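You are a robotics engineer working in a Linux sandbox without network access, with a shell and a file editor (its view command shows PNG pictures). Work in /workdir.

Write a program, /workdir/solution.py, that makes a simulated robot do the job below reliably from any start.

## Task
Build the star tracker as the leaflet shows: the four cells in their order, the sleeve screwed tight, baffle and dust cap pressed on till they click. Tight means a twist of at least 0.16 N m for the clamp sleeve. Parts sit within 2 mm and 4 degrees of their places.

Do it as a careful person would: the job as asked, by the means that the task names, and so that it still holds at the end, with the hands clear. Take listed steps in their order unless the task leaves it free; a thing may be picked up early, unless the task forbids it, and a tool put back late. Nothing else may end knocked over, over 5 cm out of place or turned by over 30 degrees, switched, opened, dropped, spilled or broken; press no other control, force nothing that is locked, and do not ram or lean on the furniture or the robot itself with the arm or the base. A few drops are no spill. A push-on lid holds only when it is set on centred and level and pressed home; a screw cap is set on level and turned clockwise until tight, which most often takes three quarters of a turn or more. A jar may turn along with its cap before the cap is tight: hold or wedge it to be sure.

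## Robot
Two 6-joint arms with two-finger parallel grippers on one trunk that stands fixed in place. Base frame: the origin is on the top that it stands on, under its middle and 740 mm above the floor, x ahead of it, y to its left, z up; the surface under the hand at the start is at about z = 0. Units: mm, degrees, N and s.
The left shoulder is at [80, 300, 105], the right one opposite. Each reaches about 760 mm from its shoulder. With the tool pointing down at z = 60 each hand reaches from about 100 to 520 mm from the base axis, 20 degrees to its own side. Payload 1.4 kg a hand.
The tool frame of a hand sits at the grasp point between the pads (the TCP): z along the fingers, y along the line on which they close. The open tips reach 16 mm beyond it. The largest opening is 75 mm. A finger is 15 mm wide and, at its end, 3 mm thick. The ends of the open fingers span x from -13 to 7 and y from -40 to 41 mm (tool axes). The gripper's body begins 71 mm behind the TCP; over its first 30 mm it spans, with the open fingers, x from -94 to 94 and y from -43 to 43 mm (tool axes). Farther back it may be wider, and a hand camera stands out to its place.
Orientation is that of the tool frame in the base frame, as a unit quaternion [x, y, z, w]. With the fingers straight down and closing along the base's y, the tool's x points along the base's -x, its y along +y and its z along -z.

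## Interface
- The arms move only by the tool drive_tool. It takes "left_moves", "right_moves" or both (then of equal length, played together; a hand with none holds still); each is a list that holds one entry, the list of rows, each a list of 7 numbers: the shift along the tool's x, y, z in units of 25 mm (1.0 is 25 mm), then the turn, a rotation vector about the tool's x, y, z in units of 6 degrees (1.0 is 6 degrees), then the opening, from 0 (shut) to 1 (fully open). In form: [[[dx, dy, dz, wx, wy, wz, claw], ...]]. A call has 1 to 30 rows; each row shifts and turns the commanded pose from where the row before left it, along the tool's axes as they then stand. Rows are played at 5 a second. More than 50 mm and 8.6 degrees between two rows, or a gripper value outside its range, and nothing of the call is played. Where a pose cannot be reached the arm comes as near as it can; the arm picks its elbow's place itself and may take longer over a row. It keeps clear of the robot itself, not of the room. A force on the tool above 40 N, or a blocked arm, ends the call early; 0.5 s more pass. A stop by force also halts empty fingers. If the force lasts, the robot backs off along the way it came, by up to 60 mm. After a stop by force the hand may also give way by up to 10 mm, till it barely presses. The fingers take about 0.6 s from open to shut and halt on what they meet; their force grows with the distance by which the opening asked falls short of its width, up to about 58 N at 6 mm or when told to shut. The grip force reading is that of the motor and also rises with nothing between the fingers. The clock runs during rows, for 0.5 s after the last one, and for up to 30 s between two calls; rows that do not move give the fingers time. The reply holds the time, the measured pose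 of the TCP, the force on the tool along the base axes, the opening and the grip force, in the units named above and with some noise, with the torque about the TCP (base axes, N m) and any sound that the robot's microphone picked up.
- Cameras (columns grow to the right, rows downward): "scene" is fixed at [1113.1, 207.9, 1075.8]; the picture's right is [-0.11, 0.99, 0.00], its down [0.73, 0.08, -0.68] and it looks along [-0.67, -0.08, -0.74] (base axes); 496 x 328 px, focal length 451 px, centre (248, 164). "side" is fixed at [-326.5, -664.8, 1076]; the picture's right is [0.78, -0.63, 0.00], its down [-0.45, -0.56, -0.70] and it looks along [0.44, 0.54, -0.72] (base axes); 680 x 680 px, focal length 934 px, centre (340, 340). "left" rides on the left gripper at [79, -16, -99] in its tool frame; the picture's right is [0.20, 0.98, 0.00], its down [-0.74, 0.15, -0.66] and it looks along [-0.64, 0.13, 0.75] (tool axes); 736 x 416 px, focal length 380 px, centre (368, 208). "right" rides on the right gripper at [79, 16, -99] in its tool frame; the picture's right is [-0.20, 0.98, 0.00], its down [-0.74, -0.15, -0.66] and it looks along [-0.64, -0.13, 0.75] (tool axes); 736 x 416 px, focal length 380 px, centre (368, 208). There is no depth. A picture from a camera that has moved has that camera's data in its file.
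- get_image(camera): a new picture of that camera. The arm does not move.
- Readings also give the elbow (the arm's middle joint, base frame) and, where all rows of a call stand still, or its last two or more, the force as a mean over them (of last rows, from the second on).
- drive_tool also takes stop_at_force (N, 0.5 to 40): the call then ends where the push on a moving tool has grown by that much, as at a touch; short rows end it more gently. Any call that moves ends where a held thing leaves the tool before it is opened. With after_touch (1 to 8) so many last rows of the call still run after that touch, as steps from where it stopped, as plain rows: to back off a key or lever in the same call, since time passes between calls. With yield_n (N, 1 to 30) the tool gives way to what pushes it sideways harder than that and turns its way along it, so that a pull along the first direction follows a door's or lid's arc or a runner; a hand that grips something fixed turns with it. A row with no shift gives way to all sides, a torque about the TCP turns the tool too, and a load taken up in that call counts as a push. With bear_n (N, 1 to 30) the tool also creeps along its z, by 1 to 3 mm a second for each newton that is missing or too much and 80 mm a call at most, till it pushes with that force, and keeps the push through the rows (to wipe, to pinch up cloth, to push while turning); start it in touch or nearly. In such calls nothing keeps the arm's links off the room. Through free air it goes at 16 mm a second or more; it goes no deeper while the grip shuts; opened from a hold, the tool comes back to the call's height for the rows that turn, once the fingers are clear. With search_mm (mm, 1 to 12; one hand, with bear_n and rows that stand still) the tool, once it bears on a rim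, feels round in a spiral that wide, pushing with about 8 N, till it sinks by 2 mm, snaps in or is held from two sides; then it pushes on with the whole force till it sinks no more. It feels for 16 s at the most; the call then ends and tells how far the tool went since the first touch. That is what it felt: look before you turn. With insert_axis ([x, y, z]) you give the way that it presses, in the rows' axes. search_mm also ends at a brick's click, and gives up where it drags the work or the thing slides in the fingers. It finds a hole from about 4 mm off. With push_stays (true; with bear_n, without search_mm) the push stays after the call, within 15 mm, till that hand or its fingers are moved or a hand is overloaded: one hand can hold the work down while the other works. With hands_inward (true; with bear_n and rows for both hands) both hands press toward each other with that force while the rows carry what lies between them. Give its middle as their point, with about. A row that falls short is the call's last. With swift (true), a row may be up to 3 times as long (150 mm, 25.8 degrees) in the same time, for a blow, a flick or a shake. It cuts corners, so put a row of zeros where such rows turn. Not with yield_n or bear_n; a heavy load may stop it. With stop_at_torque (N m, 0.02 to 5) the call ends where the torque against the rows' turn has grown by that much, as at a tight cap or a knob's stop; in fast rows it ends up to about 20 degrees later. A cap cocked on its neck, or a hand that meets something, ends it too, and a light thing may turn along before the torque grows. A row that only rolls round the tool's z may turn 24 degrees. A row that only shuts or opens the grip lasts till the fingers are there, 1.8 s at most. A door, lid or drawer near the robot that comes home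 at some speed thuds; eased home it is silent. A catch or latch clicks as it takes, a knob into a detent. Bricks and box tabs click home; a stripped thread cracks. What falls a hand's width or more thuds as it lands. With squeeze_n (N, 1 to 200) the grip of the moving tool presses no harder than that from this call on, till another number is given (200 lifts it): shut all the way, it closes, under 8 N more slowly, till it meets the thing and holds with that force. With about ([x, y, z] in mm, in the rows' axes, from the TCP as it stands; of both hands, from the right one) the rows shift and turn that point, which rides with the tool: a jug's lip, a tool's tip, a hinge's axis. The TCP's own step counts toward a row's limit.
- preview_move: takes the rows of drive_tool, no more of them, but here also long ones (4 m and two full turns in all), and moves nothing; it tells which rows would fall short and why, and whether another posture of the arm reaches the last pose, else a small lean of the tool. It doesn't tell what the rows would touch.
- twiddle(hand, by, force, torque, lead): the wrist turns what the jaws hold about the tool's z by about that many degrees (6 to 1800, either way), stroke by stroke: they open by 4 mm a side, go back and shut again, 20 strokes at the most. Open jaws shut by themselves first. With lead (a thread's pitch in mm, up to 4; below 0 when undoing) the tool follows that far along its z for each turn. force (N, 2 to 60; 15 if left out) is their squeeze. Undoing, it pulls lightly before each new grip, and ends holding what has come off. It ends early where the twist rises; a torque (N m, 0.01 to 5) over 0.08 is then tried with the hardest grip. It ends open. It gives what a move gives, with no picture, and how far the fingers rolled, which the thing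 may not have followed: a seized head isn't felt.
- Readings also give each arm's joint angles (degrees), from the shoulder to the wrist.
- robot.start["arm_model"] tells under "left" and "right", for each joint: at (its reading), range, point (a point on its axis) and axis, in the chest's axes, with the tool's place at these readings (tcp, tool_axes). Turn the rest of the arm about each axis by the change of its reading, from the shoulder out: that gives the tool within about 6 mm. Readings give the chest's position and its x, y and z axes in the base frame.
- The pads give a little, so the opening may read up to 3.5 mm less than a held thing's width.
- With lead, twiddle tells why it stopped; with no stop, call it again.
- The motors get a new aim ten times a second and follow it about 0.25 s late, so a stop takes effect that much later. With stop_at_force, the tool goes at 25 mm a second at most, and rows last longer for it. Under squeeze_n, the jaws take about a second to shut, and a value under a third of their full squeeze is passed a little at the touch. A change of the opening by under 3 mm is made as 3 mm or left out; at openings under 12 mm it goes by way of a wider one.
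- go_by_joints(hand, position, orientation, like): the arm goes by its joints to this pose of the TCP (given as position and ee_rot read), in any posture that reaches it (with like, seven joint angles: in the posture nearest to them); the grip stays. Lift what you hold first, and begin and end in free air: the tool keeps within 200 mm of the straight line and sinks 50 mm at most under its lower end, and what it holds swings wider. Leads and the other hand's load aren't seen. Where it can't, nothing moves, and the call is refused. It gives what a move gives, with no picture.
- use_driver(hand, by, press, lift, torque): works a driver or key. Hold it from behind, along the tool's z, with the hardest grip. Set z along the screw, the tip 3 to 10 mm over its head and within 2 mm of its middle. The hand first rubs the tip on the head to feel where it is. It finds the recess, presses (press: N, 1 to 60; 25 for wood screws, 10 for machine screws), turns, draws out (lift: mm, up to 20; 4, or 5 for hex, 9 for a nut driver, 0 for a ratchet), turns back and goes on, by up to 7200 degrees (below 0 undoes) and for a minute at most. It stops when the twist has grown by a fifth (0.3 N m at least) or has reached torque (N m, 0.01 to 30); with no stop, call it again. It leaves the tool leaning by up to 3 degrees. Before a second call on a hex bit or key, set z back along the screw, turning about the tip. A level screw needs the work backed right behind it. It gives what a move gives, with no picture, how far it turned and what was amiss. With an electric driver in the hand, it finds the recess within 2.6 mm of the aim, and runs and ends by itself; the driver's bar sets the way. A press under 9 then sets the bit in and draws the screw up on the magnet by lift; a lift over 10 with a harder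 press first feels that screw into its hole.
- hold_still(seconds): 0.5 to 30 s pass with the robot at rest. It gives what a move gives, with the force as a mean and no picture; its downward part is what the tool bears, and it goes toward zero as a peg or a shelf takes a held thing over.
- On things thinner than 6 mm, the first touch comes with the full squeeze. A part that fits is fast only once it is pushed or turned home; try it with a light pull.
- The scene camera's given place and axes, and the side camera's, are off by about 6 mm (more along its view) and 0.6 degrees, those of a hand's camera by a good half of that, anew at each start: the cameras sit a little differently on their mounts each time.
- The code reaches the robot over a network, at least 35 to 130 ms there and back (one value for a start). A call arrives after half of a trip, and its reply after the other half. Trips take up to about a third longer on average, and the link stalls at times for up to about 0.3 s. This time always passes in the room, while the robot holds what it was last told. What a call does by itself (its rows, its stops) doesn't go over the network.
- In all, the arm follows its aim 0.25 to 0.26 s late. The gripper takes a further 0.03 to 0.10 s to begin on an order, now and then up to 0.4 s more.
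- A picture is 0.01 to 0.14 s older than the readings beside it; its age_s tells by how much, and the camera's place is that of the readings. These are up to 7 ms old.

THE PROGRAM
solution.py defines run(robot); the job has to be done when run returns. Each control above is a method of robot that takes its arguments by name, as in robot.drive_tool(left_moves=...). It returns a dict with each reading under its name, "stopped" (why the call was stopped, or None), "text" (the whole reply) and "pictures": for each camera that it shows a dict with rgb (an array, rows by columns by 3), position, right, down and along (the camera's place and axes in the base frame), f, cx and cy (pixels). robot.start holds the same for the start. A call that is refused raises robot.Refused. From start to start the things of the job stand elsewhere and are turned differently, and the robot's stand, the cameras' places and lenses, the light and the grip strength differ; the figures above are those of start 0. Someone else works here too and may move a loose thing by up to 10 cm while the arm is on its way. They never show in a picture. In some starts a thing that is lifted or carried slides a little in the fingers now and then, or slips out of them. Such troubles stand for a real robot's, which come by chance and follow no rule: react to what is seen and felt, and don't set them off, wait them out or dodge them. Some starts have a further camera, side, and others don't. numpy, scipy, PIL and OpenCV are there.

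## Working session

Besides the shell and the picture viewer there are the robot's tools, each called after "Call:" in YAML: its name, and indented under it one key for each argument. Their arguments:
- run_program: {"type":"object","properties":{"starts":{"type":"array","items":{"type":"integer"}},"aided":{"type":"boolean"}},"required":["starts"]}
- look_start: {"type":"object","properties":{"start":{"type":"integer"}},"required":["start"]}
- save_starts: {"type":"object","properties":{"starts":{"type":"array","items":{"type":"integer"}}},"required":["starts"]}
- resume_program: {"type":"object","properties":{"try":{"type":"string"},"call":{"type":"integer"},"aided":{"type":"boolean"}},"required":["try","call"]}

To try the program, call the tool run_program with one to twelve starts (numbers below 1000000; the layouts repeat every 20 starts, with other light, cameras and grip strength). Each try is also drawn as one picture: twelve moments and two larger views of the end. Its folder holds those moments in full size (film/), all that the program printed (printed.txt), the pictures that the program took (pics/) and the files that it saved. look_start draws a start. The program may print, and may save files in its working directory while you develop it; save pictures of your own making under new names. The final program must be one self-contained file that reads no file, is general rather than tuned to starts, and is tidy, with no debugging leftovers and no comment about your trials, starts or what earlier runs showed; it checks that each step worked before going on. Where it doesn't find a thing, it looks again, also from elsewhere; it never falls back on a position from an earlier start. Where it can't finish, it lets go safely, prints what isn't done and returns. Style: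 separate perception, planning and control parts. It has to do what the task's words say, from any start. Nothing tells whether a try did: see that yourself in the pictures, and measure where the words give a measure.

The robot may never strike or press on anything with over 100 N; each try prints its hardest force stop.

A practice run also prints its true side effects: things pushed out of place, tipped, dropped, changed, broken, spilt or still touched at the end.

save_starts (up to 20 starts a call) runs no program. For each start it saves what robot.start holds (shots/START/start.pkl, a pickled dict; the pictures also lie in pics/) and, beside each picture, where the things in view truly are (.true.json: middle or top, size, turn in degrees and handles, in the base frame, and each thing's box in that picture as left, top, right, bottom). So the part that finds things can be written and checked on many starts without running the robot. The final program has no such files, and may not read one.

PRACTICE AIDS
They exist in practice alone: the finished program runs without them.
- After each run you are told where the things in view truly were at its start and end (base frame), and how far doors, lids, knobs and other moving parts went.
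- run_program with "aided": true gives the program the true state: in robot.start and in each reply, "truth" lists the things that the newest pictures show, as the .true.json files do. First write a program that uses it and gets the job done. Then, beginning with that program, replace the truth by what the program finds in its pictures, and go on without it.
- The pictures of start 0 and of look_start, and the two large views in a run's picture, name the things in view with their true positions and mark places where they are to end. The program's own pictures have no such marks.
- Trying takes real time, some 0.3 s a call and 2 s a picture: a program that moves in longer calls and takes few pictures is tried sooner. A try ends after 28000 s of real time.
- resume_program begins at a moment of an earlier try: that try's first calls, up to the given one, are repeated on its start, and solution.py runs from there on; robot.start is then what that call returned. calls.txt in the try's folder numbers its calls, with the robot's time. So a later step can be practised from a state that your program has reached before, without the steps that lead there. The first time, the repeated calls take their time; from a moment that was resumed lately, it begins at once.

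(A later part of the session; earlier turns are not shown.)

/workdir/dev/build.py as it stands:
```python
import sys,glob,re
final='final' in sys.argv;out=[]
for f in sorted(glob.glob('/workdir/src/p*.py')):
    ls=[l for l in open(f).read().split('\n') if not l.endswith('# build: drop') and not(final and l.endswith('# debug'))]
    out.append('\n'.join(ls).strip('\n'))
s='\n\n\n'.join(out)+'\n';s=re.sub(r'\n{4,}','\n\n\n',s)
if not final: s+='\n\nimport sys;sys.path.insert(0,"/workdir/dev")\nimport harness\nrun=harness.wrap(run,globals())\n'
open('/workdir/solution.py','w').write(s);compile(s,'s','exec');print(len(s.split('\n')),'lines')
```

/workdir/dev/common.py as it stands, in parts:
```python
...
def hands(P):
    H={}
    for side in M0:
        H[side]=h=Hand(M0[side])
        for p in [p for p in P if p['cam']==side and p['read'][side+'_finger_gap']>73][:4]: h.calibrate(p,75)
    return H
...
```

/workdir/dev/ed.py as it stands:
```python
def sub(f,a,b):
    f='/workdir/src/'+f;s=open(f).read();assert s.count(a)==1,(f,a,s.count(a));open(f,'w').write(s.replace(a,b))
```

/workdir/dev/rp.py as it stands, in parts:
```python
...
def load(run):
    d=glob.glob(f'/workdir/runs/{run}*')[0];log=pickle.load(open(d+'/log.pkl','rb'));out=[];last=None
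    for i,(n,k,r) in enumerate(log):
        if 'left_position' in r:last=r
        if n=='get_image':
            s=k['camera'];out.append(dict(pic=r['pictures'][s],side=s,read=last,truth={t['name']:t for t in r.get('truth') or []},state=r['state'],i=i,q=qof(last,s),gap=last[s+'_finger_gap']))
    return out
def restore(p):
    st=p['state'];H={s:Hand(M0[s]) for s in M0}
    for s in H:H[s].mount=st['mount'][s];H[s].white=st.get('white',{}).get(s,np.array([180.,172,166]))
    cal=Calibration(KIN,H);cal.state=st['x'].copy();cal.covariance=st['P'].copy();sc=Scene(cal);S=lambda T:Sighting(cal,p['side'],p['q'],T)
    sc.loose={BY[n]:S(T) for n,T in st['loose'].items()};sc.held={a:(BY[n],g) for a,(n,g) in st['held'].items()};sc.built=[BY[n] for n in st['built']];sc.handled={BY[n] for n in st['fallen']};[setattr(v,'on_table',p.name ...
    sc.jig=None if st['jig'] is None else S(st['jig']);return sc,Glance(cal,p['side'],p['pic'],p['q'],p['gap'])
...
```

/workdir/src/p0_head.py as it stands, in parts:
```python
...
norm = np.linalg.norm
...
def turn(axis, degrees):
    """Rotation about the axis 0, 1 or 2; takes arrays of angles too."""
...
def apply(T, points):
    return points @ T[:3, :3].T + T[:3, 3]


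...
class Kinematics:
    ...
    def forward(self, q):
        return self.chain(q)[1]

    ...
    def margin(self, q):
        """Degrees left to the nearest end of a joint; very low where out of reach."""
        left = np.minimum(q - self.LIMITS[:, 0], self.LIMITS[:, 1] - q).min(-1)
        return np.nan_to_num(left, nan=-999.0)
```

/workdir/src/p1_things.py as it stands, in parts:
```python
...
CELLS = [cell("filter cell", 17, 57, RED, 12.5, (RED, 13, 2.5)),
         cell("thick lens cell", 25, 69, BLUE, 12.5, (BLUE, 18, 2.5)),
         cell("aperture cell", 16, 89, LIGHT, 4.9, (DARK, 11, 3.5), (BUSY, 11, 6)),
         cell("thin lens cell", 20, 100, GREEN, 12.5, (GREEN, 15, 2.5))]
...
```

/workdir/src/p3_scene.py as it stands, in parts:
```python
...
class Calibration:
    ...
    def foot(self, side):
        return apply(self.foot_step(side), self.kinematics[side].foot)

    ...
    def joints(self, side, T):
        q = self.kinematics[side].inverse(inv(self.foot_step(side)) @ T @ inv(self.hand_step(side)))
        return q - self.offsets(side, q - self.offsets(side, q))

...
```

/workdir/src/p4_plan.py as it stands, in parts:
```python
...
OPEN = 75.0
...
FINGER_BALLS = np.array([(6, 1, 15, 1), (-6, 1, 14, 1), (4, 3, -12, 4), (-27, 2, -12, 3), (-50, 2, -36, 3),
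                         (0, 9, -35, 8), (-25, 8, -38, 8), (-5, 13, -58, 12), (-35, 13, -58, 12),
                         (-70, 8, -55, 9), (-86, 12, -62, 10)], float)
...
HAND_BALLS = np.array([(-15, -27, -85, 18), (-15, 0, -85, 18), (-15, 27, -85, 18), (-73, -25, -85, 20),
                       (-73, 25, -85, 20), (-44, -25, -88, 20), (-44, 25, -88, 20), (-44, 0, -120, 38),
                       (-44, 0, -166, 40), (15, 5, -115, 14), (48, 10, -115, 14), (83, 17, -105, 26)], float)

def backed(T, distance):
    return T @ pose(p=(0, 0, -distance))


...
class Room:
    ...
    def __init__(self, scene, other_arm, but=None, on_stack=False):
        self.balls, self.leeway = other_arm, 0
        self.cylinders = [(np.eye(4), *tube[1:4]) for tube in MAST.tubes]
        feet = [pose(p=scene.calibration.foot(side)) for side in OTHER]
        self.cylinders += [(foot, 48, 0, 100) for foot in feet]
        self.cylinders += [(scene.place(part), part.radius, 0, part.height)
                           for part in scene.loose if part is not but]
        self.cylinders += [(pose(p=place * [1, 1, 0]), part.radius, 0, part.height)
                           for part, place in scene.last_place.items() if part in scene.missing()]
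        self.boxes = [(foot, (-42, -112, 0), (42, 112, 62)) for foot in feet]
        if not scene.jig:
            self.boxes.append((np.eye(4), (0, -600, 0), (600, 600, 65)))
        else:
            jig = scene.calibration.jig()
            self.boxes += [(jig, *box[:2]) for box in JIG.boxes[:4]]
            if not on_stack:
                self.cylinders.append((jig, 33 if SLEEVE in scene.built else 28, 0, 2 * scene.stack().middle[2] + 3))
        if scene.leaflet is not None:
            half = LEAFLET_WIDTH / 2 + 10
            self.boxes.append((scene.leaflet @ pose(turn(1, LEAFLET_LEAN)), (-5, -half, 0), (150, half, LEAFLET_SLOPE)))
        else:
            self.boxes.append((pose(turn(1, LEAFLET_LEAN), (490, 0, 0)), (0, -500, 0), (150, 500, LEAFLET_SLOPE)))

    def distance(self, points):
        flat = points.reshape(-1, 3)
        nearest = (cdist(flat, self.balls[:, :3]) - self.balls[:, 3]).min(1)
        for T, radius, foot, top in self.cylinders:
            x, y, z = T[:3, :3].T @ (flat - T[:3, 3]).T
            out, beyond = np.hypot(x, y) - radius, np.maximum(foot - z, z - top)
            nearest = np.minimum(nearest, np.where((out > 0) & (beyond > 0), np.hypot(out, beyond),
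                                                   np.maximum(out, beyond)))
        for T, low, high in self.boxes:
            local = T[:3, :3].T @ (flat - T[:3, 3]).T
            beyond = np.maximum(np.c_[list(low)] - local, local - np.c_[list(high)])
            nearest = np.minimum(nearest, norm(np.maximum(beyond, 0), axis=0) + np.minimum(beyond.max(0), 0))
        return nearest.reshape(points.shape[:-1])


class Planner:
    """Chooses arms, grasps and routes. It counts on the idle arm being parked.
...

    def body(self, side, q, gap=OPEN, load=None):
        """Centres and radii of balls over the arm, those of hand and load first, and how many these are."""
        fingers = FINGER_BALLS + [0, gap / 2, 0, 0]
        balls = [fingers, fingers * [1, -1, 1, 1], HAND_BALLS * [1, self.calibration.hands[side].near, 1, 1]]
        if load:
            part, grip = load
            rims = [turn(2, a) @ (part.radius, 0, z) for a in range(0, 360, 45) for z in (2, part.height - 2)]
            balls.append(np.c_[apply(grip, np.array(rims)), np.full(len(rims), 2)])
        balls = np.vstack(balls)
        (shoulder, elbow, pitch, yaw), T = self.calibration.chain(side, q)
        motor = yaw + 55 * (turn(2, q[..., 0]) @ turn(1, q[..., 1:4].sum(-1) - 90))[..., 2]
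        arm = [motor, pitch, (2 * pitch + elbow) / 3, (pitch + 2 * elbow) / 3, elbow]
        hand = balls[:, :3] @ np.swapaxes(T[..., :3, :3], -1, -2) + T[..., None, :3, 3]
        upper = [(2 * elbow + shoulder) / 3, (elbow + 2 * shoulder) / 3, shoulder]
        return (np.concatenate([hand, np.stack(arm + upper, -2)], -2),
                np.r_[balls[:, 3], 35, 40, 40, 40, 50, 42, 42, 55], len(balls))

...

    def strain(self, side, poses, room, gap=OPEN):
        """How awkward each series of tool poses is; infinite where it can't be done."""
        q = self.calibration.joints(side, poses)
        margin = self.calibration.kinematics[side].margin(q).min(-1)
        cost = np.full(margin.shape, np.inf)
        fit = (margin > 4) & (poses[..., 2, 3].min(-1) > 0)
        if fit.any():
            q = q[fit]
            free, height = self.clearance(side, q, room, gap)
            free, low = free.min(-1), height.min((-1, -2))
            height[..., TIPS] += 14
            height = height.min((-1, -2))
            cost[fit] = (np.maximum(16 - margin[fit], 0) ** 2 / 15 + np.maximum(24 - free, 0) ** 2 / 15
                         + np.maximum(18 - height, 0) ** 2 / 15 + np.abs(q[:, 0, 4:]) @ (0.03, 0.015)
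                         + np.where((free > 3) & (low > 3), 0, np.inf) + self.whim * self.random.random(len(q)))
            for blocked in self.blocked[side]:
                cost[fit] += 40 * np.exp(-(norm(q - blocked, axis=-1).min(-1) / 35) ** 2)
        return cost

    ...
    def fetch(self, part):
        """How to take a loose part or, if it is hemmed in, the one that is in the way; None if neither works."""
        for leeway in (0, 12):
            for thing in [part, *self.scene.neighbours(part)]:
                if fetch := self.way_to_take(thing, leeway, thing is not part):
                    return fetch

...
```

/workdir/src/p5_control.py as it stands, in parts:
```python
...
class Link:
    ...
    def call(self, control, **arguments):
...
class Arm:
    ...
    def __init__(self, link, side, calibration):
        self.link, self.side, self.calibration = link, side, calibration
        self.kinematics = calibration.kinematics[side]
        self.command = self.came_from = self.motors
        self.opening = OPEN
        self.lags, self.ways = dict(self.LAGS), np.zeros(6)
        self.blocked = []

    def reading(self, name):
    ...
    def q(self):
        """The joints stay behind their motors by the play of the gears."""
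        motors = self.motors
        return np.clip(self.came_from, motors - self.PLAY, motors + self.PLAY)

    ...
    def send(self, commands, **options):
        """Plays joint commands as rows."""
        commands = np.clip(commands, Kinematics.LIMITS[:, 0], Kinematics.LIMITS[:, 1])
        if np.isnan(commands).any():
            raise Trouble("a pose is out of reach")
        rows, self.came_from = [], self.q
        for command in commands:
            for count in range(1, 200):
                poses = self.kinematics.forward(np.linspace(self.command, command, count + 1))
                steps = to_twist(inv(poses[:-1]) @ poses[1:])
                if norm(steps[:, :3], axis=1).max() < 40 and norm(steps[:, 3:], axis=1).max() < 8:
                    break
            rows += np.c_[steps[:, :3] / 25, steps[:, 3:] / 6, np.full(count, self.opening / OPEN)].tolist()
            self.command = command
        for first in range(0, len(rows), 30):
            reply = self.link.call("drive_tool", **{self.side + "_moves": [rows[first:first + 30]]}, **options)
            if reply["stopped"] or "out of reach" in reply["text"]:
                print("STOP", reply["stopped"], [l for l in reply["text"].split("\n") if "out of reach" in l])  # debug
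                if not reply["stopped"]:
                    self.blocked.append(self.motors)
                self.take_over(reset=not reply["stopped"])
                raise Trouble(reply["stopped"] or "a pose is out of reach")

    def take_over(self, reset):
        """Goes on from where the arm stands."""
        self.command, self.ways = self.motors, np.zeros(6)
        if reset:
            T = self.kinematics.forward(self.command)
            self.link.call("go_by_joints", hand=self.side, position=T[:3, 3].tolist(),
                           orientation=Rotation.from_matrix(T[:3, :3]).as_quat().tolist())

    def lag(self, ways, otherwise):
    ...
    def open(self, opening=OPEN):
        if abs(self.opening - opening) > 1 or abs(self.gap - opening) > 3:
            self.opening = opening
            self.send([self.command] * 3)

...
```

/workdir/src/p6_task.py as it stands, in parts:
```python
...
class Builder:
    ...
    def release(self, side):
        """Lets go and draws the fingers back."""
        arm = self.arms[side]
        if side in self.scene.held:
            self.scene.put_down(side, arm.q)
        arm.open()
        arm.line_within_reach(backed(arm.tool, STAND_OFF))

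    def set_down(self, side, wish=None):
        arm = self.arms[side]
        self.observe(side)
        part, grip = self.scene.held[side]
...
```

```bash
cd /workdir/dev; export OMP_NUM_THREADS=1 OPENBLAS_NUM_THREADS=1; cat t34.py; python3 t34.py 0 > /tmp/t34_before.txt 2>&1; python3 - <<'E'
from ed import sub
sub('p4_plan.py','''

def backed(T, distance):''','''# The corners of the space that the robot keeps free round each arm's foot.
FOOT = (-42, -112, 0), (42, 112, 62)


def box_distance(points, low, high):
    beyond = np.maximum(np.subtract(low, points), np.subtract(points, high))
    return norm(np.maximum(beyond, 0), axis=-1) + np.minimum(beyond.max(-1), 0)


def backed(T, distance):''')
sub('p4_plan.py','self.boxes = [(foot, (-42, -112, 0), (42, 112, 62)) for foot in feet]','self.boxes = [(foot, *FOOT) for foot in feet]')
sub('p4_plan.py','''            local = T[:3, :3].T @ (flat - T[:3, 3]).T
            beyond = np.maximum(np.c_[list(low)] - local, local - np.c_[list(high)])
            nearest = np.minimum(nearest, norm(np.maximum(beyond, 0), axis=0) + np.minimum(beyond.max(0), 0))
''','''            nearest = np.minimum(nearest, box_distance(T[:3, :3].T @ (flat - T[:3, 3]).T, low, high))
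''')
sub('p4_plan.py','''def box_distance(points, low, high):
    beyond = np.maximum(np.subtract(low, points), np.subtract(points, high))
    return norm(np.maximum(beyond, 0), axis=-1) + np.minimum(beyond.max(-1), 0)
''','''def box_distance(points, low, high):
    """How far points, given as columns, lie outside a box."""
    beyond = np.maximum(np.c_[list(low)] - points, points - np.c_[list(high)])
    return norm(np.maximum(beyond, 0), axis=0) + np.minimum(beyond.max(0), 0)
''')
sub('p4_plan.py','''    def body(self, side, q, gap=OPEN, load=None):
        """Centres and radii of balls over the arm, those of hand and load first, and how many these are."""
        fingers = FINGER_BALLS + [0, gap / 2, 0, 0]
        balls = [fingers, fingers * [1, -1, 1, 1], HAND_BALLS * [1, self.calibration.hands[side].near, 1, 1]]
        if load:
            part, grip = load
            rims = [turn(2, a) @ (part.radius, 0, z) for a in range(0, 360, 45) for z in (2, part.height - 2)]
            balls.append(np.c_[apply(grip, np.array(rims)), np.full(len(rims), 2)])
        balls = np.vstack(balls)
        (shoulder''','''    def hand_balls(self, side, gap, load=None):
        """Balls over the hand and what it holds, in the tool's frame."""
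        fingers = FINGER_BALLS + [0, gap / 2, 0, 0]
        balls = [fingers, fingers * [1, -1, 1, 1], HAND_BALLS * [1, self.calibration.hands[side].near, 1, 1]]
        if load:
            part, grip = load
            rims = [turn(2, a) @ (part.radius, 0, z) for a in range(0, 360, 45) for z in (2, part.height - 2)]
            balls.append(np.c_[apply(grip, np.array(rims)), np.full(len(rims), 2)])
        return np.vstack(balls)

    def body(self, side, q, gap=OPEN, load=None):
        """Centres and radii of balls over the arm, those of hand and load first, and how many these are."""
        balls = self.hand_balls(side, gap, load)
        (shoulder''')
sub('p4_plan.py','''    def strain(self, side, poses''','''    def reckoned_clearance(self, side, q, gap):
        """Room between the hand and the feet as the robot reckons it from its bare readings."""
        balls, arms = self.hand_balls(side, gap), self.calibration.kinematics
        T = arms[side].forward(q)
        centres = balls[:, :3] @ np.swapaxes(T[..., :3, :3], -1, -2) + T[..., None, :3, 3]
        free = np.minimum(*(box_distance((centres - arm.foot).reshape(-1, 3).T, *FOOT) for arm in arms.values()))
        return (free.reshape(centres.shape[:-1]) - balls[:, 3]).min(-1)

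    def strain(self, side, poses''')
sub('p4_plan.py','''            height = height.min((-1, -2))
            cost[fit] = (np.maximum(16 - margin[fit], 0) ** 2 / 15 + np.maximum(24 - free, 0) ** 2 / 15
''','''            height = height.min((-1, -2))
            tightest = np.minimum(free, self.reckoned_clearance(side, q[:, 0], gap) - 3)
            cost[fit] = (np.maximum(16 - margin[fit], 0) ** 2 / 15 + np.maximum(24 - tightest, 0) ** 2 / 15
''')
sub('p5_control.py','''        self.blocked = []
''','''        self.blocked, self.adrift = [], False
''')
sub('p5_control.py','''                self.take_over(reset=not reply["stopped"])
''','''                self.take_over(adrift=not reply["stopped"])
''')
sub('p5_control.py','''    def take_over(self, reset):
        """Goes on from where the arm stands."""
        self.command, self.ways = self.motors, np.zeros(6)
        if reset:
            T = self.kinematics.forward(self.command)
            self.link.call("go_by_joints", hand=self.side, position=T[:3, 3].tolist(),
                           orientation=Rotation.from_matrix(T[:3, :3]).as_quat().tolist())
''','''    def take_over(self, adrift):
        """Goes on from where the arm stands; it is `adrift` as long as the robot has another aim for it."""
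        self.command, self.ways, self.adrift = self.motors, np.zeros(6), adrift
        if adrift:
            T = self.kinematics.forward(self.command)
            with suppress(Trouble):
                self.link.call("go_by_joints", hand=self.side, position=T[:3, 3].tolist(),
                               orientation=Rotation.from_matrix(T[:3, :3]).as_quat().tolist())
                self.adrift = False
''')
sub('p6_task.py','''            else:
                arm.open()

    def build(self):''','''            else:
                arm.open()
            if arm.adrift:
                arm.take_over(adrift=True)

    def build(self):''')
E
python3 t34.py 0 > /tmp/t34_after.txt 2>&1; diff /tmp/t34_before.txt /tmp/t34_after.txt | cut -c1-250 | head -60; sed -n 14,40p ../src/p4_plan.py
```

```text
from common import *
from p4_plan import *
L=pickle.load(open('layouts.pkl','rb'));c,X=pickle.load(open('cal20.pkl','rb'))
YAW=pickle.load(open('yaws.pkl','rb'))
class S:
    def __init__(s,T): s.pose=T;s.on_table=True
def scene(k):
    cal=Calibration(KIN,{s:Hand(M0[s]) for s in M0});cal.state[34:]=X[k,24:];sc=Scene(cal);sc.jig=1;tr=L[k]
    for p in PARTS:
        t=tr[p.name];sc.loose[p]=S(p.resting(np.r_[t['centre'][:2],0],*((90,YAW[k]) if p is SLEEVE else (0,0))))
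    lf=tr['leaflet'];R=turn(2,lf['yaw']+90);sc.leaflet=pose(R,np.r_[lf['centre'][:2],0]-R[:,0]*96.5);return sc
if __name__=='__main__':
  import io,contextlib
  for k in range(int(sys.argv[1]),20,2):
    sc=scene(k);P=Planner(sc,{"left":[],"right":[]});o=[];t0=time.time()
    for p in PARTS:
        f=io.StringIO()
        try:
          with contextlib.redirect_stdout(f):
            F=P.fetch(p)
            if not F: raise Trouble("NONE")
            _,side,G,gap,relay=F;T=sc.place(p);grip=inv(G)@T;J=lambda T:sc.calibration.joints(side,T)
            P.route(side,P.posture(side,PARK),J(backed(G,60)),75,None);del sc.loose[p]
            if relay is None:
                H=P.seat(side,p,grip);P.route(side,J(shifted(G,UP*45)),J(shifted(H,UP*(p.rim-p.seat+HOVER))),50,(p,grip))
            sc.built.append(p)
            if p in(SLEEVE,BAFFLE,CAP):P.on_axis(p,45*(p is SLEEVE))
        except Trouble as e: o.append(str(e));continue
        t=f.getvalue().split('\n');cost=float(t[0].split('float64(')[1].split(')')[0]);ang=[l for l in t if 'angle' in l][0].split()[1]
        o.append(f"{side[0]}{cost:.0f}@{ang}"+'n'*(gap<75)+('R' if relay is not None else '')+''.join('~'+l.split()[2] for l in t if l.startswith('route') and float(l.split()[2])<0)+''.join(f'({l.split()[1][0]}{float(l.split()[2]):.0f})' for l in t if l.startswith('best_of')))
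    print(f'{k:2d}',f'{time.time()-t0:.0f}s',*o,flush=True)
2c2
<  2 3s r5@14 r3@14 l1@21 l14@35 r13@-49(r2) r2@28(r3) r3@35(r4)
---
>  2 2s r5@14 r3@14 l1@21 l14@35 r13@-49(r2) r2@28(r3) r3@35(r4)
4,6c4,6
<  6 10s r4@14 r0@14 r0@21 r1@21 linf@-49R(r2) rinf@-7R(r2) r5@35(r4)
<  8 9s l4@14 l0@14 l3@28 r1@21 rinf@84R(l2) r1@28(l3) l3@35(l4)
< 10 9s r5@14 r1@28 l1@21 r1@21 r26@-70(l2) r1@28(l3) l2@35(l4)
---
>  6 12s r4@14 r0@14 r0@21 r1@21 linf@-49R(r2) rinf@-7R(r2) r5@42(r4)
>  8 9s l4@14 l0@14 l3@21 r1@21 rinf@84R(l2) r1@28(l3) l3@35(l4)
> 10 8s l6@28 r1@28 l1@21 r1@21 r26@-70(l2) r1@28(l3) l2@35(l4)
8c8
< 14 2s r5@14 r0@14 l2@28 r33@14 l13@63(r2) r4@35(r3) l1@35(r4)
---
> 14 3s r5@14 r0@14 l3@28 r33@14 l13@63(r2) l5@28(r3) l1@35(r4)
10c10
< 18 8s r4@14 r1@28 r1@21 r1@21 l25@70(r2) r1@28(r2) r2@42(r4)
---
> 18 10s r4@14 r1@28 r1@21 r1@21 l25@70(r2) r1@28(r2) r2@42(r4)
SURVEY = [(40, 200, 155, -55, 3), (15, 180, 155, 15, 6), (-30, 180, 155, -30, 6), (-70, 180, 155, -70, 6),
          (-40, 270, 190, -60, 22)]
FURTHER_LOOKS = [(-60, 250, 150, -120, 10), (-70, 310, 150, -70, 5), (-40, 260, 150, 20, 5),
                 (-5, 260, 150, 60, 5), (0, 200, 150, 65, 20), (15, 220, 150, 90, 20)]

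# Balls that cover a finger (x, distance outward from its pad, z, radius) and the rest of the hand.
FINGER_BALLS = np.array([(6, 1, 15, 1), (-6, 1, 14, 1), (4, 3, -12, 4), (-27, 2, -12, 3), (-50, 2, -36, 3),
                         (0, 9, -35, 8), (-25, 8, -38, 8), (-5, 13, -58, 12), (-35, 13, -58, 12),
                         (-70, 8, -55, 9), (-86, 12, -62, 10)], float)
TIPS = [0, 1, len(FINGER_BALLS), len(FINGER_BALLS) + 1]
HAND_BALLS = np.array([(-15, -27, -85, 18), (-15, 0, -85, 18), (-15, 27, -85, 18), (-73, -25, -85, 20),
                       (-73, 25, -85, 20), (-44, -25, -88, 20), (-44, 25, -88, 20), (-44, 0, -120, 38),
                       (-44, 0, -166, 40), (15, 5, -115, 14), (48, 10, -115, 14), (83, 17, -105, 26)], float)
# The corners of the space that the robot keeps free round each arm's foot.
FOOT = (-42, -112, 0), (42, 112, 62)


def box_distance(points, low, high):
    """How far points, given as columns, lie outside a box."""
    beyond = np.maximum(np.c_[list(low)] - points, points - np.c_[list(high)])
    return norm(np.maximum(beyond, 0), axis=0) + np.minimum(beyond.max(0), 0)


def backed(T, distance):
    return T @ pose(p=(0, 0, -distance))
```

```bash
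cd /workdir/dev; export OMP_NUM_THREADS=1 OPENBLAS_NUM_THREADS=1; python3 t34.py 1; cat > t84.py <<'E'
from rp import *
for run in('037_start115','035_start95','033_start95','032_start95','026_start75','026_start67'):
    try: P=load(run)
    except Exception as e: print(run,e);continue
    i=next(i for i,p in enumerate(P) if len(p['state']['loose'])>=7);sc,g=restore(P[i]);pl=Planner(sc,{'left':[],'right':[]})
    for v in sc.loose.values(): v.on_table=True
    F=pl.fetch(CELLS[0]);q=sc.calibration.joints(F.side,F.pose);print(run,i,F.side,F.opening,q,pl.reckoned_clearance(F.side,q,F.opening),F.relay is not None)
E
python3 t84.py
```

```text
 1 2s l5@21 r0@14 r1@28 r1@21 l13@-49(r2) l1@28(r3) l2@35(r4)
 3 9s r4@14 r21@-28 r2@21 r1@21 l45@-98R(r2) r1@28(r2) r2@42(r4)
 5 9s r4@14 l3@35 l1@21 r1@21 linf@105R(r2) r1@28(r3) r1@35(r4)
 7 9s r13@0 r0@14 r2@21 r2@21 r28@70(r2) r1@28(r2) r2@42(r4)
 9 10s l5@21 r0@21 r1@21 r1@21 r70@56nR(r2) r2@28(r3) r4@42(r4)
11 8s r4@14 r1@21 l1@21 r1@21 rinf@98R(l2) l1@28(l3) l3@35(l4)
13 8s r4@14 l2@21 r1@21 r1@21 linf@98R(r2) r1@28(r3) l2@35(r4)
15 3s r13@-7 r1@28 r1@21 l11@35n l18@63(r2) r1@28(r3) r1@35(r4)
17 2s r5@14 l1@21 r1@21 r2@21 l19@-70(r2) r1@28(r3) r2@35(r4)
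19 3s r4@14 r0@14 r1@35 r2@21 r14@-49(r2) l30@49(r2) r2@42(r4)
fetch filter cell (np.float64(10.378240643683677), 'right', np.int64(26)) 0
   angle 7 75.0 [ 36.8 -23.3 146.7  55.5  -3.8  42.8]
037_start115 22 right 75.0 [ 36.8 -23.3 146.7  55.5  -3.8  42.8] 31.9364607831414 False
fetch filter cell (np.float64(10.523784462403771), 'right', np.int64(26)) 0
   angle 7 75.0 [ 36.7 -23.6 146.9  55.6  -3.7  42.6]
035_start95 22 right 75.0 [ 36.7 -23.6 146.9  55.6  -3.7  42.6] 31.506458904242635 False
fetch filter cell (np.float64(10.48069583723526), 'right', np.int64(26)) 0
   angle 7 75.0 [ 37.  -23.5 146.7  55.6  -3.6  42.8]
033_start95 10 right 75.0 [ 37.  -23.5 146.7  55.6  -3.6  42.8] 31.552255082408237 False
fetch filter cell (np.float64(10.59486823715577), 'right', np.int64(26)) 0
   angle 7 75.0 [ 36.7 -23.7 146.9  55.6  -3.5  42.7]
032_start95 10 right 75.0 [ 36.7 -23.7 146.9  55.6  -3.5  42.7] 31.31735224027588 False
fetch filter cell (np.float64(10.5533472791945), 'right', np.int64(26)) 0
   angle 7 75.0 [ 37.4 -23.4 146.7  55.8  -3.9  43.9]
026_start75 10 right 75.0 [ 37.4 -23.4 146.7  55.8  -3.9  43.9] 30.371827371997767 False
fetch filter cell (np.float64(10.030949338021356), 'right', np.int64(26)) 0
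   angle 7 75.0 [ 39.3 -25.5 147.   54.2  -5.   36. ]
026_start67 10 right 75.0 [ 39.3 -25.5 147.   54.2  -5.   36. ] 29.197914007745382 False
```

```bash
cd /workdir; python3 - <<'E'
import sys;sys.path.insert(0,'dev')
from ed import sub
sub('p4_plan.py','''# The corners of the space''','''
# The corners of the space''')
E
python3 dev/build.py final; awk 'length>120{print FILENAME": "FNR": "length}' solution.py; cp -r src src_bak_043; cp solution.py final_043.py
```

```text
2059 lines
```

Call:
run_program:
  starts: [120,121,122,123,124,125,126,127,135,139,106,129]

```text
start 120: the program ran to its end; ended at 748 s after 459 calls; force stops 0; side effects: none; picture: runs/043_start120/film.png
truly, at the start (base frame, mm): filter cell middle [162.0, -239.0, 9.0], turned 68.0 degrees; thick lens cell middle [411.0, 64.0, 13.0], turned -98.0 degrees; aperture cell middle [404.0, 205.0, 8.0], turned 122.0 degrees; thin lens cell middle [208.0, -25.0, 10.0], turned -76.0 degrees; clamp sleeve middle [146.0, 56.0, 28.0], turned -169.0 degrees; light baffle middle [321.0, -136.0, 28.0], turned -140.0 degrees; dust cap middle [376.0, 387.0, 12.0], turned 70.0 degrees; leaflet middle [595.0, 230.0, 133.0], turned -100.0 degrees
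truly, at the end (base frame, mm): filter cell middle [280.0, 120.0, 66.0], turned 174.0 degrees; thick lens cell middle [280.0, 119.0, 82.0], turned -78.0 degrees; aperture cell middle [280.0, 119.0, 97.0], turned 109.0 degrees; thin lens cell middle [280.0, 119.0, 110.0], turned -73.0 degrees; clamp sleeve middle [280.0, 120.0, 92.0], turned 169.0 degrees; light baffle middle [280.0, 120.0, 153.0], turned -105.0 degrees; dust cap middle [280.0, 120.0, 186.0], turned 26.0 degrees; leaflet middle [595.0, 230.0, 133.0], turned -100.0 degrees

start 121: the program ran to its end; ended at 713 s after 440 calls; force stops 0; side effects: none; picture: runs/043_start121/film.png
truly, at the start (base frame, mm): filter cell middle [122.0, -138.0, 9.0], turned 106.0 degrees; thick lens cell middle [410.0, -124.0, 13.0], turned -59.0 degrees; aperture cell middle [231.0, 219.0, 8.0], turned -55.0 degrees; thin lens cell middle [284.0, -282.0, 10.0], turned -46.0 degrees; clamp sleeve middle [432.0, 114.0, 28.0], turned -20.0 degrees; light baffle middle [260.0, 55.0, 28.0], turned -70.0 degrees; dust cap middle [316.0, 290.0, 12.0], turned 81.0 degrees; leaflet middle [606.0, -74.0, 133.0], turned -92.0 degrees
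truly, at the end (base frame, mm): filter cell middle [280.0, -80.0, 66.0], turned 119.0 degrees; thick lens cell middle [279.0, -80.0, 82.0], turned -44.0 degrees; aperture cell middle [279.0, -80.0, 97.0], turned -85.0 degrees; thin lens cell middle [279.0, -80.0, 110.0], turned 31.0 degrees; clamp sleeve middle [280.0, -80.0, 92.0], turned 64.0 degrees; light baffle middle [280.0, -80.0, 153.0], turned -88.0 degrees; dust cap middle [280.0, -80.0, 186.0], turned -11.0 degrees; sensor housing middle [40.0, 730.0, 35.0], turned -90.0 degrees

start 122: the program ran to its end; ended at 660 s after 411 calls; force stops 0; side effects: none; picture: runs/043_start122/film.png
truly, at the start (base frame, mm): filter cell middle [198.0, -377.0, 9.0], turned 132.0 degrees; thick lens cell middle [334.0, -50.0, 13.0], turned -149.0 degrees; aperture cell middle [320.0, 243.0, 8.0], turned 34.0 degrees; thin lens cell middle [103.0, 0.0, 10.0], turned -148.0 degrees; clamp sleeve middle [330.0, 118.0, 28.0], turned 32.0 degrees; light baffle middle [80.0, -95.0, 28.0], turned 88.0 degrees; dust cap middle [164.0, 181.0, 12.0], turned 54.0 degrees; leaflet middle [519.0, -22.0, 133.0], turned -90.0 degrees
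truly, at the end (base frame, mm): filter cell middle [230.0, -30.0, 66.0], turned -93.0 degrees; thick lens cell middle [229.0, -30.0, 82.0], turned -121.0 degrees; aperture cell middle [229.0, -30.0, 97.0], turned -11.0 degrees; thin lens cell middle [229.0, -30.0, 110.0], turned -43.0 degrees; clamp sleeve middle [230.0, -30.0, 92.0], turned -58.0 degrees; light baffle middle [230.0, -30.0, 153.0], turned 17.0 degrees; dust cap middle [230.0, -30.0, 186.0], turned -21.0 degrees

start 123: the program ran to its end; ended at 726 s after 457 calls; force stops 0; side effects: none; picture: runs/043_start123/film.png
truly, at the start (base frame, mm): filter cell middle [241.0, -510.0, 9.0], turned 177.0 degrees; thick lens cell middle [157.0, -246.0, 13.0], turned 174.0 degrees; aperture cell middle [391.0, -129.0, 8.0], turned -106.0 degrees; thin lens cell middle [344.0, -262.0, 10.0], turned -167.0 degrees; clamp sleeve middle [190.0, -64.0, 28.0], turned -118.0 degrees; light baffle middle [374.0, -467.0, 28.0], turned -73.0 degrees; dust cap middle [178.0, 80.0, 12.0], turned 131.0 degrees; leaflet middle [541.0, -68.0, 133.0], turned -91.0 degrees
truly, at the end (base frame, mm): thick lens cell middle [280.0, -131.0, 82.0], turned -4.0 degrees; aperture cell middle [280.0, -131.0, 97.0], turned -46.0 degrees; thin lens cell middle [280.0, -131.0, 110.0], turned -136.0 degrees; clamp sleeve middle [280.0, -130.0, 92.0], turned 156.0 degrees; light baffle middle [280.0, -130.0, 153.0], turned -4.0 degrees; dust cap middle [280.0, -130.0, 186.0], turned 84.0 degrees

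start 124: the program ran to its end; ended at 715 s after 444 calls; force stops 0; side effects: none; picture: runs/043_start124/film.png
truly, at the start (base frame, mm): filter cell middle [287.0, -300.0, 9.0], turned -137.0 degrees; thick lens cell middle [172.0, -283.0, 13.0], turned 168.0 degrees; aperture cell middle [151.0, 29.0, 8.0], turned 69.0 degrees; thin lens cell middle [403.0, -332.0, 10.0], turned -78.0 degrees; clamp sleeve middle [244.0, -76.0, 28.0], turned -163.0 degrees; light baffle middle [383.0, -35.0, 28.0], turned 42.0 degrees; dust cap middle [402.0, 135.0, 12.0], turned -125.0 degrees; leaflet middle [593.0, -273.0, 133.0], turned -81.0 degrees
truly, at the end (base frame, mm): filter cell middle [280.0, -180.0, 66.0], turned 179.0 degrees; thick lens cell middle [280.0, -179.0, 82.0], turned -13.0 degrees; aperture cell middle [279.0, -179.0, 97.0], turned 25.0 degrees; thin lens cell middle [279.0, -179.0, 110.0], turned -49.0 degrees; clamp sleeve middle [280.0, -180.0, 92.0], turned 120.0 degrees; light baffle middle [280.0, -180.0, 153.0], turned 41.0 degrees; dust cap middle [280.0, -180.0, 186.0], turned -141.0 degrees; sensor housing middle [40.0, 630.0, 35.0], turned -90.0 degrees; leaflet middle [593.0, -273.0, 133.0], turned -81.0 degrees; circuit board middle [40.0, 800.0, 29.0], turned -95.0 degrees
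At the clamp sleeve: a pose is out of reach.

start 125: the program ran to its end; ended at 775 s after 494 calls; force stops 0; side effects: none; picture: runs/043_start125/film.png
truly, at the start (base frame, mm): filter cell middle [232.0, 66.0, 9.0], turned -146.0 degrees; thick lens cell middle [95.0, 33.0, 13.0], turned -174.0 degrees; aperture cell middle [413.0, 22.0, 8.0], turned -99.0 degrees; thin lens cell middle [410.0, -115.0, 10.0], turned 25.0 degrees; clamp sleeve middle [134.0, -146.0, 28.0], turned 53.0 degrees; light baffle middle [349.0, -211.0, 28.0], turned 63.0 degrees; dust cap middle [220.0, 192.0, 12.0], turned 80.0 degrees; leaflet middle [598.0, 35.0, 133.0], turned -100.0 degrees
truly, at the end (base frame, mm): filter cell middle [280.0, -80.0, 66.0], turned -178.0 degrees; thick lens cell middle [280.0, -81.0, 82.0], turned -68.0 degrees; aperture cell middle [280.0, -81.0, 97.0], turned -113.0 degrees; thin lens cell middle [280.0, -81.0, 110.0], turned 39.0 degrees; clamp sleeve middle [280.0, -80.0, 92.0], turned 168.0 degrees; light baffle middle [280.0, -80.0, 153.0], turned 95.0 degrees; dust cap middle [280.0, -80.0, 186.0], turned 53.0 degrees; sensor housing middle [40.0, 730.0, 35.0], turned -90.0 degrees
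At the clamp sleeve: the hand does not settle over the stack.

start 126: the program ran to its end; ended at 757 s after 446 calls; force stops 0; side effects: none; picture: runs/043_start126/film.png
truly, at the start (base frame, mm): filter cell middle [141.0, -480.0, 9.0], turned -4.0 degrees; thick lens cell middle [366.0, -64.0, 13.0], turned -47.0 degrees; aperture cell middle [225.0, 1.0, 8.0], turned 100.0 degrees; thin lens cell middle [376.0, -287.0, 10.0], turned 91.0 degrees; clamp sleeve middle [466.0, 105.0, 28.0], turned -42.0 degrees; light baffle middle [180.0, -337.0, 28.0], turned -23.0 degrees; dust cap middle [165.0, -121.0, 12.0], turned 30.0 degrees; leaflet middle [586.0, -269.0, 133.0], turned -76.0 degrees
truly, at the end (base frame, mm): filter cell middle [280.0, -180.0, 66.0], turned 117.0 degrees; thick lens cell middle [280.0, -180.0, 82.0], turned -48.0 degrees; aperture cell middle [279.0, -180.0, 97.0], turned 68.0 degrees; thin lens cell middle [279.0, -180.0, 110.0], turned 122.0 degrees; clamp sleeve middle [280.0, -180.0, 92.0], turned 46.0 degrees; light baffle middle [280.0, -180.0, 153.0], turned 141.0 degrees; dust cap middle [280.0, -180.0, 186.0], turned 47.0 degrees; leaflet middle [586.0, -269.0, 133.0], turned -76.0 degrees

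start 127: the program ran to its end; ended at 695 s after 438 calls; force stops 0; side effects: none; picture: runs/043_start127/film.png
truly, at the start (base frame, mm): filter cell middle [152.0, -207.0, 9.0], turned 8.0 degrees; thick lens cell middle [392.0, -14.0, 13.0], turned -130.0 degrees; aperture cell middle [425.0, -163.0, 8.0], turned -67.0 degrees; thin lens cell middle [232.0, -302.0, 10.0], turned 123.0 degrees; clamp sleeve middle [273.0, -49.0, 28.0], turned 158.0 degrees; light baffle middle [411.0, -330.0, 28.0], turned -54.0 degrees; dust cap middle [222.0, 118.0, 12.0], turned 149.0 degrees; leaflet middle [596.0, -205.0, 133.0], turned -98.0 degrees
truly, at the end (base frame, mm): filter cell middle [280.0, -180.0, 66.0], turned 39.0 degrees; thick lens cell middle [279.0, -180.0, 82.0], turned -144.0 degrees; aperture cell middle [279.0, -180.0, 97.0], turned -97.0 degrees; thin lens cell middle [279.0, -180.0, 110.0], turned -144.0 degrees; clamp sleeve middle [280.0, -180.0, 92.0], turned -113.0 degrees; light baffle middle [280.0, -180.0, 153.0], turned -24.0 degrees; dust cap middle [280.0, -180.0, 186.0], turned 119.0 degrees; leaflet middle [596.0, -205.0, 133.0], turned -98.0 degrees

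start 135: the program ran to its end; ended at 798 s after 492 calls; force stops 0; side effects: none; picture: runs/043_start135/film.png
truly, at the start (base frame, mm): filter cell middle [147.0, -199.0, 9.0], turned 100.0 degrees; thick lens cell middle [91.0, 148.0, 13.0], turned -178.0 degrees; aperture cell middle [363.0, -90.0, 8.0], turned 156.0 degrees; thin lens cell middle [107.0, -13.0, 10.0], turned -39.0 degrees; clamp sleeve middle [352.0, 128.0, 28.0], turned -134.0 degrees; light baffle middle [292.0, -177.0, 28.0], turned 97.0 degrees; dust cap middle [245.0, 209.0, 12.0], turned -106.0 degrees; leaflet middle [560.0, -132.0, 133.0], turned -90.0 degrees
truly, at the end (base frame, mm): filter cell middle [230.0, -30.0, 66.0], turned 160.0 degrees; thick lens cell middle [230.0, -30.0, 82.0], turned 139.0 degrees; aperture cell middle [230.0, -30.0, 97.0], turned -174.0 degrees; thin lens cell middle [230.0, -30.0, 110.0], turned 6.0 degrees; clamp sleeve middle [230.0, -30.0, 92.0], turned 119.0 degrees; light baffle middle [230.0, -30.0, 153.0], turned 127.0 degrees; dust cap middle [230.0, -30.0, 186.0], turned -120.0 degrees

start 139: the program ran to its end; ended at 680 s after 423 calls; force stops 0; side effects: none; picture: runs/043_start139/film.png
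truly, at the start (base frame, mm): filter cell middle [329.0, -349.0, 9.0], turned -99.0 degrees; thick lens cell middle [240.0, -11.0, 13.0], turned 31.0 degrees; aperture cell middle [425.0, 114.0, 8.0], turned 131.0 degrees; thin lens cell middle [406.0, -126.0, 10.0], turned 20.0 degrees; clamp sleeve middle [444.0, -22.0, 28.0], turned 66.0 degrees; light baffle middle [156.0, -237.0, 28.0], turned -165.0 degrees; dust cap middle [117.0, 140.0, 12.0], turned -32.0 degrees; leaflet middle [608.0, -271.0, 133.0], turned -89.0 degrees
truly, at the end (base frame, mm): filter cell middle [280.0, -180.0, 66.0], turned -85.0 degrees; thick lens cell middle [280.0, -180.0, 82.0], turned -51.0 degrees; aperture cell middle [279.0, -179.0, 97.0], turned 116.0 degrees; thin lens cell middle [279.0, -179.0, 110.0], turned -26.0 degrees; clamp sleeve middle [280.0, -180.0, 92.0], turned -103.0 degrees; light baffle middle [280.0, -180.0, 153.0], turned -119.0 degrees; dust cap middle [280.0, -180.0, 186.0], turned -107.0 degrees; leaflet middle [608.0, -271.0, 133.0], turned -89.0 degrees
At the thick lens cell: the thick lens cell is not where it was.

start 106: the program ran to its end; ended at 1139 s after 592 calls; force stops 0; side effects: none; picture: runs/043_start106/film.png
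truly, at the start (base frame, mm): filter cell middle [141.0, -480.0, 9.0], turned -4.0 degrees; thick lens cell middle [366.0, -64.0, 13.0], turned -47.0 degrees; aperture cell middle [225.0, 1.0, 8.0], turned 100.0 degrees; thin lens cell middle [376.0, -287.0, 10.0], turned 91.0 degrees; clamp sleeve middle [466.0, 105.0, 28.0], turned -42.0 degrees; light baffle middle [180.0, -337.0, 28.0], turned -23.0 degrees; dust cap middle [165.0, -121.0, 12.0], turned 30.0 degrees; leaflet middle [586.0, -269.0, 133.0], turned -76.0 degrees
truly, at the end (base frame, mm): filter cell middle [280.0, -180.0, 66.0], turned 148.0 degrees; thick lens cell middle [625.0, -109.0, 25.0], turned 155.0 degrees; aperture cell middle [225.0, 1.0, 8.0], turned 100.0 degrees; thin lens cell middle [376.0, -287.0, 10.0], turned 91.0 degrees; clamp sleeve middle [466.0, 105.0, 28.0], turned -42.0 degrees; light baffle middle [180.0, -337.0, 28.0], turned -23.0 degrees; dust cap middle [165.0, -121.0, 12.0], turned 30.0 degrees; sensor housing middle [40.0, 630.0, 35.0], turned -90.0 degrees; leaflet middle [586.0, -269.0, 133.0], turned -76.0 degrees
At the filter cell: stopped in row 7 (right hand): the held thing left the tool; the commanded pose is now the measured one.
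At the thick lens cell: stopped in row 9 (right hand): the held thing left the tool; the commanded pose is now the measured one.
At the thick lens cell: the thick lens cell is not to be found.
At the thick lens cell: the thick lens cell is not to be found.
At the thick lens cell: the thick lens cell is not to be found.
At the thick lens cell: the thick lens cell is not to be found.
At the thick lens cell: the thick lens cell is not to be found.
At the thick lens cell: the thick lens cell is not to be found.
At the thick lens cell: the thick lens cell is not to be found.
At the thick lens cell: the thick lens cell is not to be found.
At the thick lens cell: the thick lens cell is not to be found.
Stopped: the thick lens cell could not be fitted. Not fitted: thick lens cell, aperture cell, thin lens cell, clamp sleeve, light baffle, dust cap.

start 129: the program ran to its end; ended at 849 s after 468 calls; force stops 0; side effects: none; picture: runs/043_start129/film.png
truly, at the start (base frame, mm): filter cell middle [206.0, -184.0, 9.0], turned 19.0 degrees; thick lens cell middle [306.0, 121.0, 13.0], turned 145.0 degrees; aperture cell middle [206.0, 72.0, 8.0], turned -13.0 degrees; thin lens cell middle [337.0, -221.0, 10.0], turned 48.0 degrees; clamp sleeve middle [366.0, -91.0, 28.0], turned 83.0 degrees; light baffle middle [254.0, -272.0, 28.0], turned -93.0 degrees; dust cap middle [64.0, 104.0, 12.0], turned -158.0 degrees; leaflet middle [607.0, -87.0, 133.0], turned -83.0 degrees
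truly, at the end (base frame, mm): filter cell middle [280.0, -80.0, 66.0], turned 18.0 degrees; thick lens cell middle [280.0, -81.0, 82.0], turned 128.0 degrees; aperture cell middle [280.0, -81.0, 97.0], turned -69.0 degrees; thin lens cell middle [280.0, -81.0, 110.0], turned 95.0 degrees; clamp sleeve middle [280.0, -80.0, 92.0], turned -123.0 degrees; light baffle middle [280.0, -80.0, 153.0], turned -19.0 degrees; dust cap middle [280.0, -80.0, 186.0], turned 98.0 degrees; sensor housing middle [40.0, 730.0, 35.0], turned -90.0 degrees
At the aperture cell: stopped in row 5 (right hand): the held thing left the tool; the commanded pose is now the measured one.
```

View /workdir/runs/043_start106/film.png

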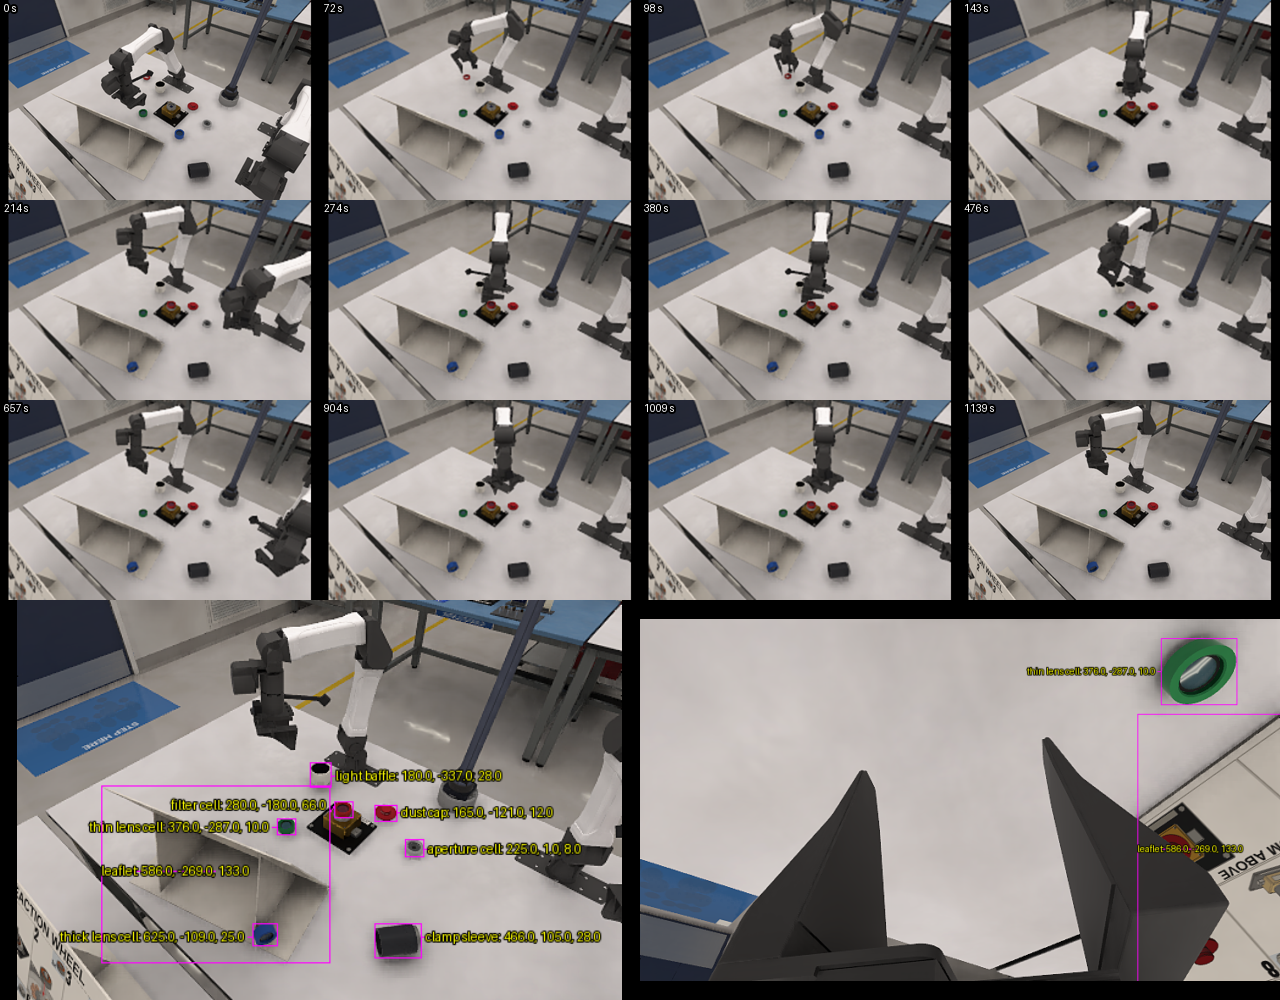

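```bash
cd /workdir; sed -n 55,135p runs/043_start106/calls.txt | tr '\n' ';'; echo; grep -n -B3 -A1 go_by runs/043_start124/calls.txt; ls runs/043_start106/pics | head -80 | tr '\n' ' '
```

```text
55 118.4 s get_image;56 120.2 s drive_tool;57 122.4 s drive_tool;58 122.5 s get_image;59 125.8 s drive_tool;60 125.9 s get_image;61 127.8 s drive_tool;62 127.9 s get_image;63 129.3 s drive_tool;64 131.3 s drive_tool;65 132.5 s drive_tool;66 133.7 s drive_tool;67 136.0 s drive_tool;68 137.0 s drive_tool;69 139.0 s drive_tool;70 139.1 s get_image;71 143.5 s drive_tool;72 145.1 s drive_tool;73 146.9 s drive_tool;74 147.0 s get_image;75 150.6 s drive_tool;76 150.7 s get_image;77 157.2 s drive_tool;78 157.3 s get_image;79 160.8 s drive_tool;80 166.3 s drive_tool;81 166.4 s get_image;82 173.7 s drive_tool;83 179.1 s drive_tool;84 179.2 s get_image;85 186.3 s drive_tool;86 189.7 s drive_tool;87 189.7 s get_image;88 192.7 s drive_tool;89 192.8 s get_image;90 195.1 s drive_tool;91 195.1 s get_image;92 197.7 s drive_tool;93 197.8 s get_image;94 201.0 s drive_tool;95 201.0 s get_image;96 204.8 s drive_tool;97 205.0 s get_image;98 209.2 s drive_tool;99 209.3 s get_image;100 213.9 s drive_tool;101 214.0 s get_image;102 216.3 s drive_tool;103 216.3 s get_image;104 218.0 s drive_tool;105 218.1 s get_image;106 220.0 s drive_tool;107 220.1 s get_image;108 222.8 s drive_tool;109 226.2 s drive_tool;110 226.3 s get_image;111 231.1 s drive_tool;112 231.2 s get_image;113 233.7 s drive_tool;114 233.8 s get_image;115 237.2 s drive_tool;116 237.3 s get_image;117 240.4 s drive_tool;118 240.4 s get_image;119 244.1 s drive_tool;120 244.2 s get_image;121 246.7 s drive_tool;122 246.8 s get_image;123 250.7 s drive_tool;124 250.8 s get_image;125 253.9 s drive_tool;126 253.9 s get_image;127 256.1 s drive_tool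;128 256.2 s get_image;129 258.3 s drive_tool;130 258.4 s get_image;131 262.8 s drive_tool;132 262.9 s get_image;133 267.1 s drive_tool;134 267.1 s get_image;135 273.6 s drive_tool;
181-181 295.4 s drive_tool
182-182 295.6 s get_image
183-183 298.7 s drive_tool
184:184 299.5 s go_by_joints
185-185 301.8 s drive_tool
000_left.json 000_left.png 000_right.json 000_right.png 000_scene.json 000_scene.png 000_side.json 000_side.png 005_left.json 005_left.png 008_left.json 008_left.png 010_left.json 010_left.png 012_left.json 012_left.png 015_left.json 015_left.png 019_right.json 019_right.png 021_right.json 021_right.png 024_right.json 024_right.png 026_right.json 026_right.png 028_right.json 028_right.png 031_right.json 031_right.png 033_right.json 033_right.png 043_right.json 043_right.png 046_right.json 046_right.png 048_right.json 048_right.png 051_right.json 051_right.png 058_right.json 058_right.png 061_right.json 061_right.png 064_right.json 064_right.png 068_right.json 068_right.png 071_right.json 071_right.png 074_right.json 074_right.png 076_right.json 076_right.png 085_right.json 085_right.png 090_right.json 090_right.png 092_right.json 092_right.png 095_right.json 095_right.png 099_left.json 099_left.png 103_right.json 103_right.png 107_left.json 107_left.png 109_left.json 109_left.png 111_left.json 111_left.png 113_left.json 113_left.png 116_left.json 116_left.png 118_left.json 118_left.png 120_left.json 120_left.png 
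```

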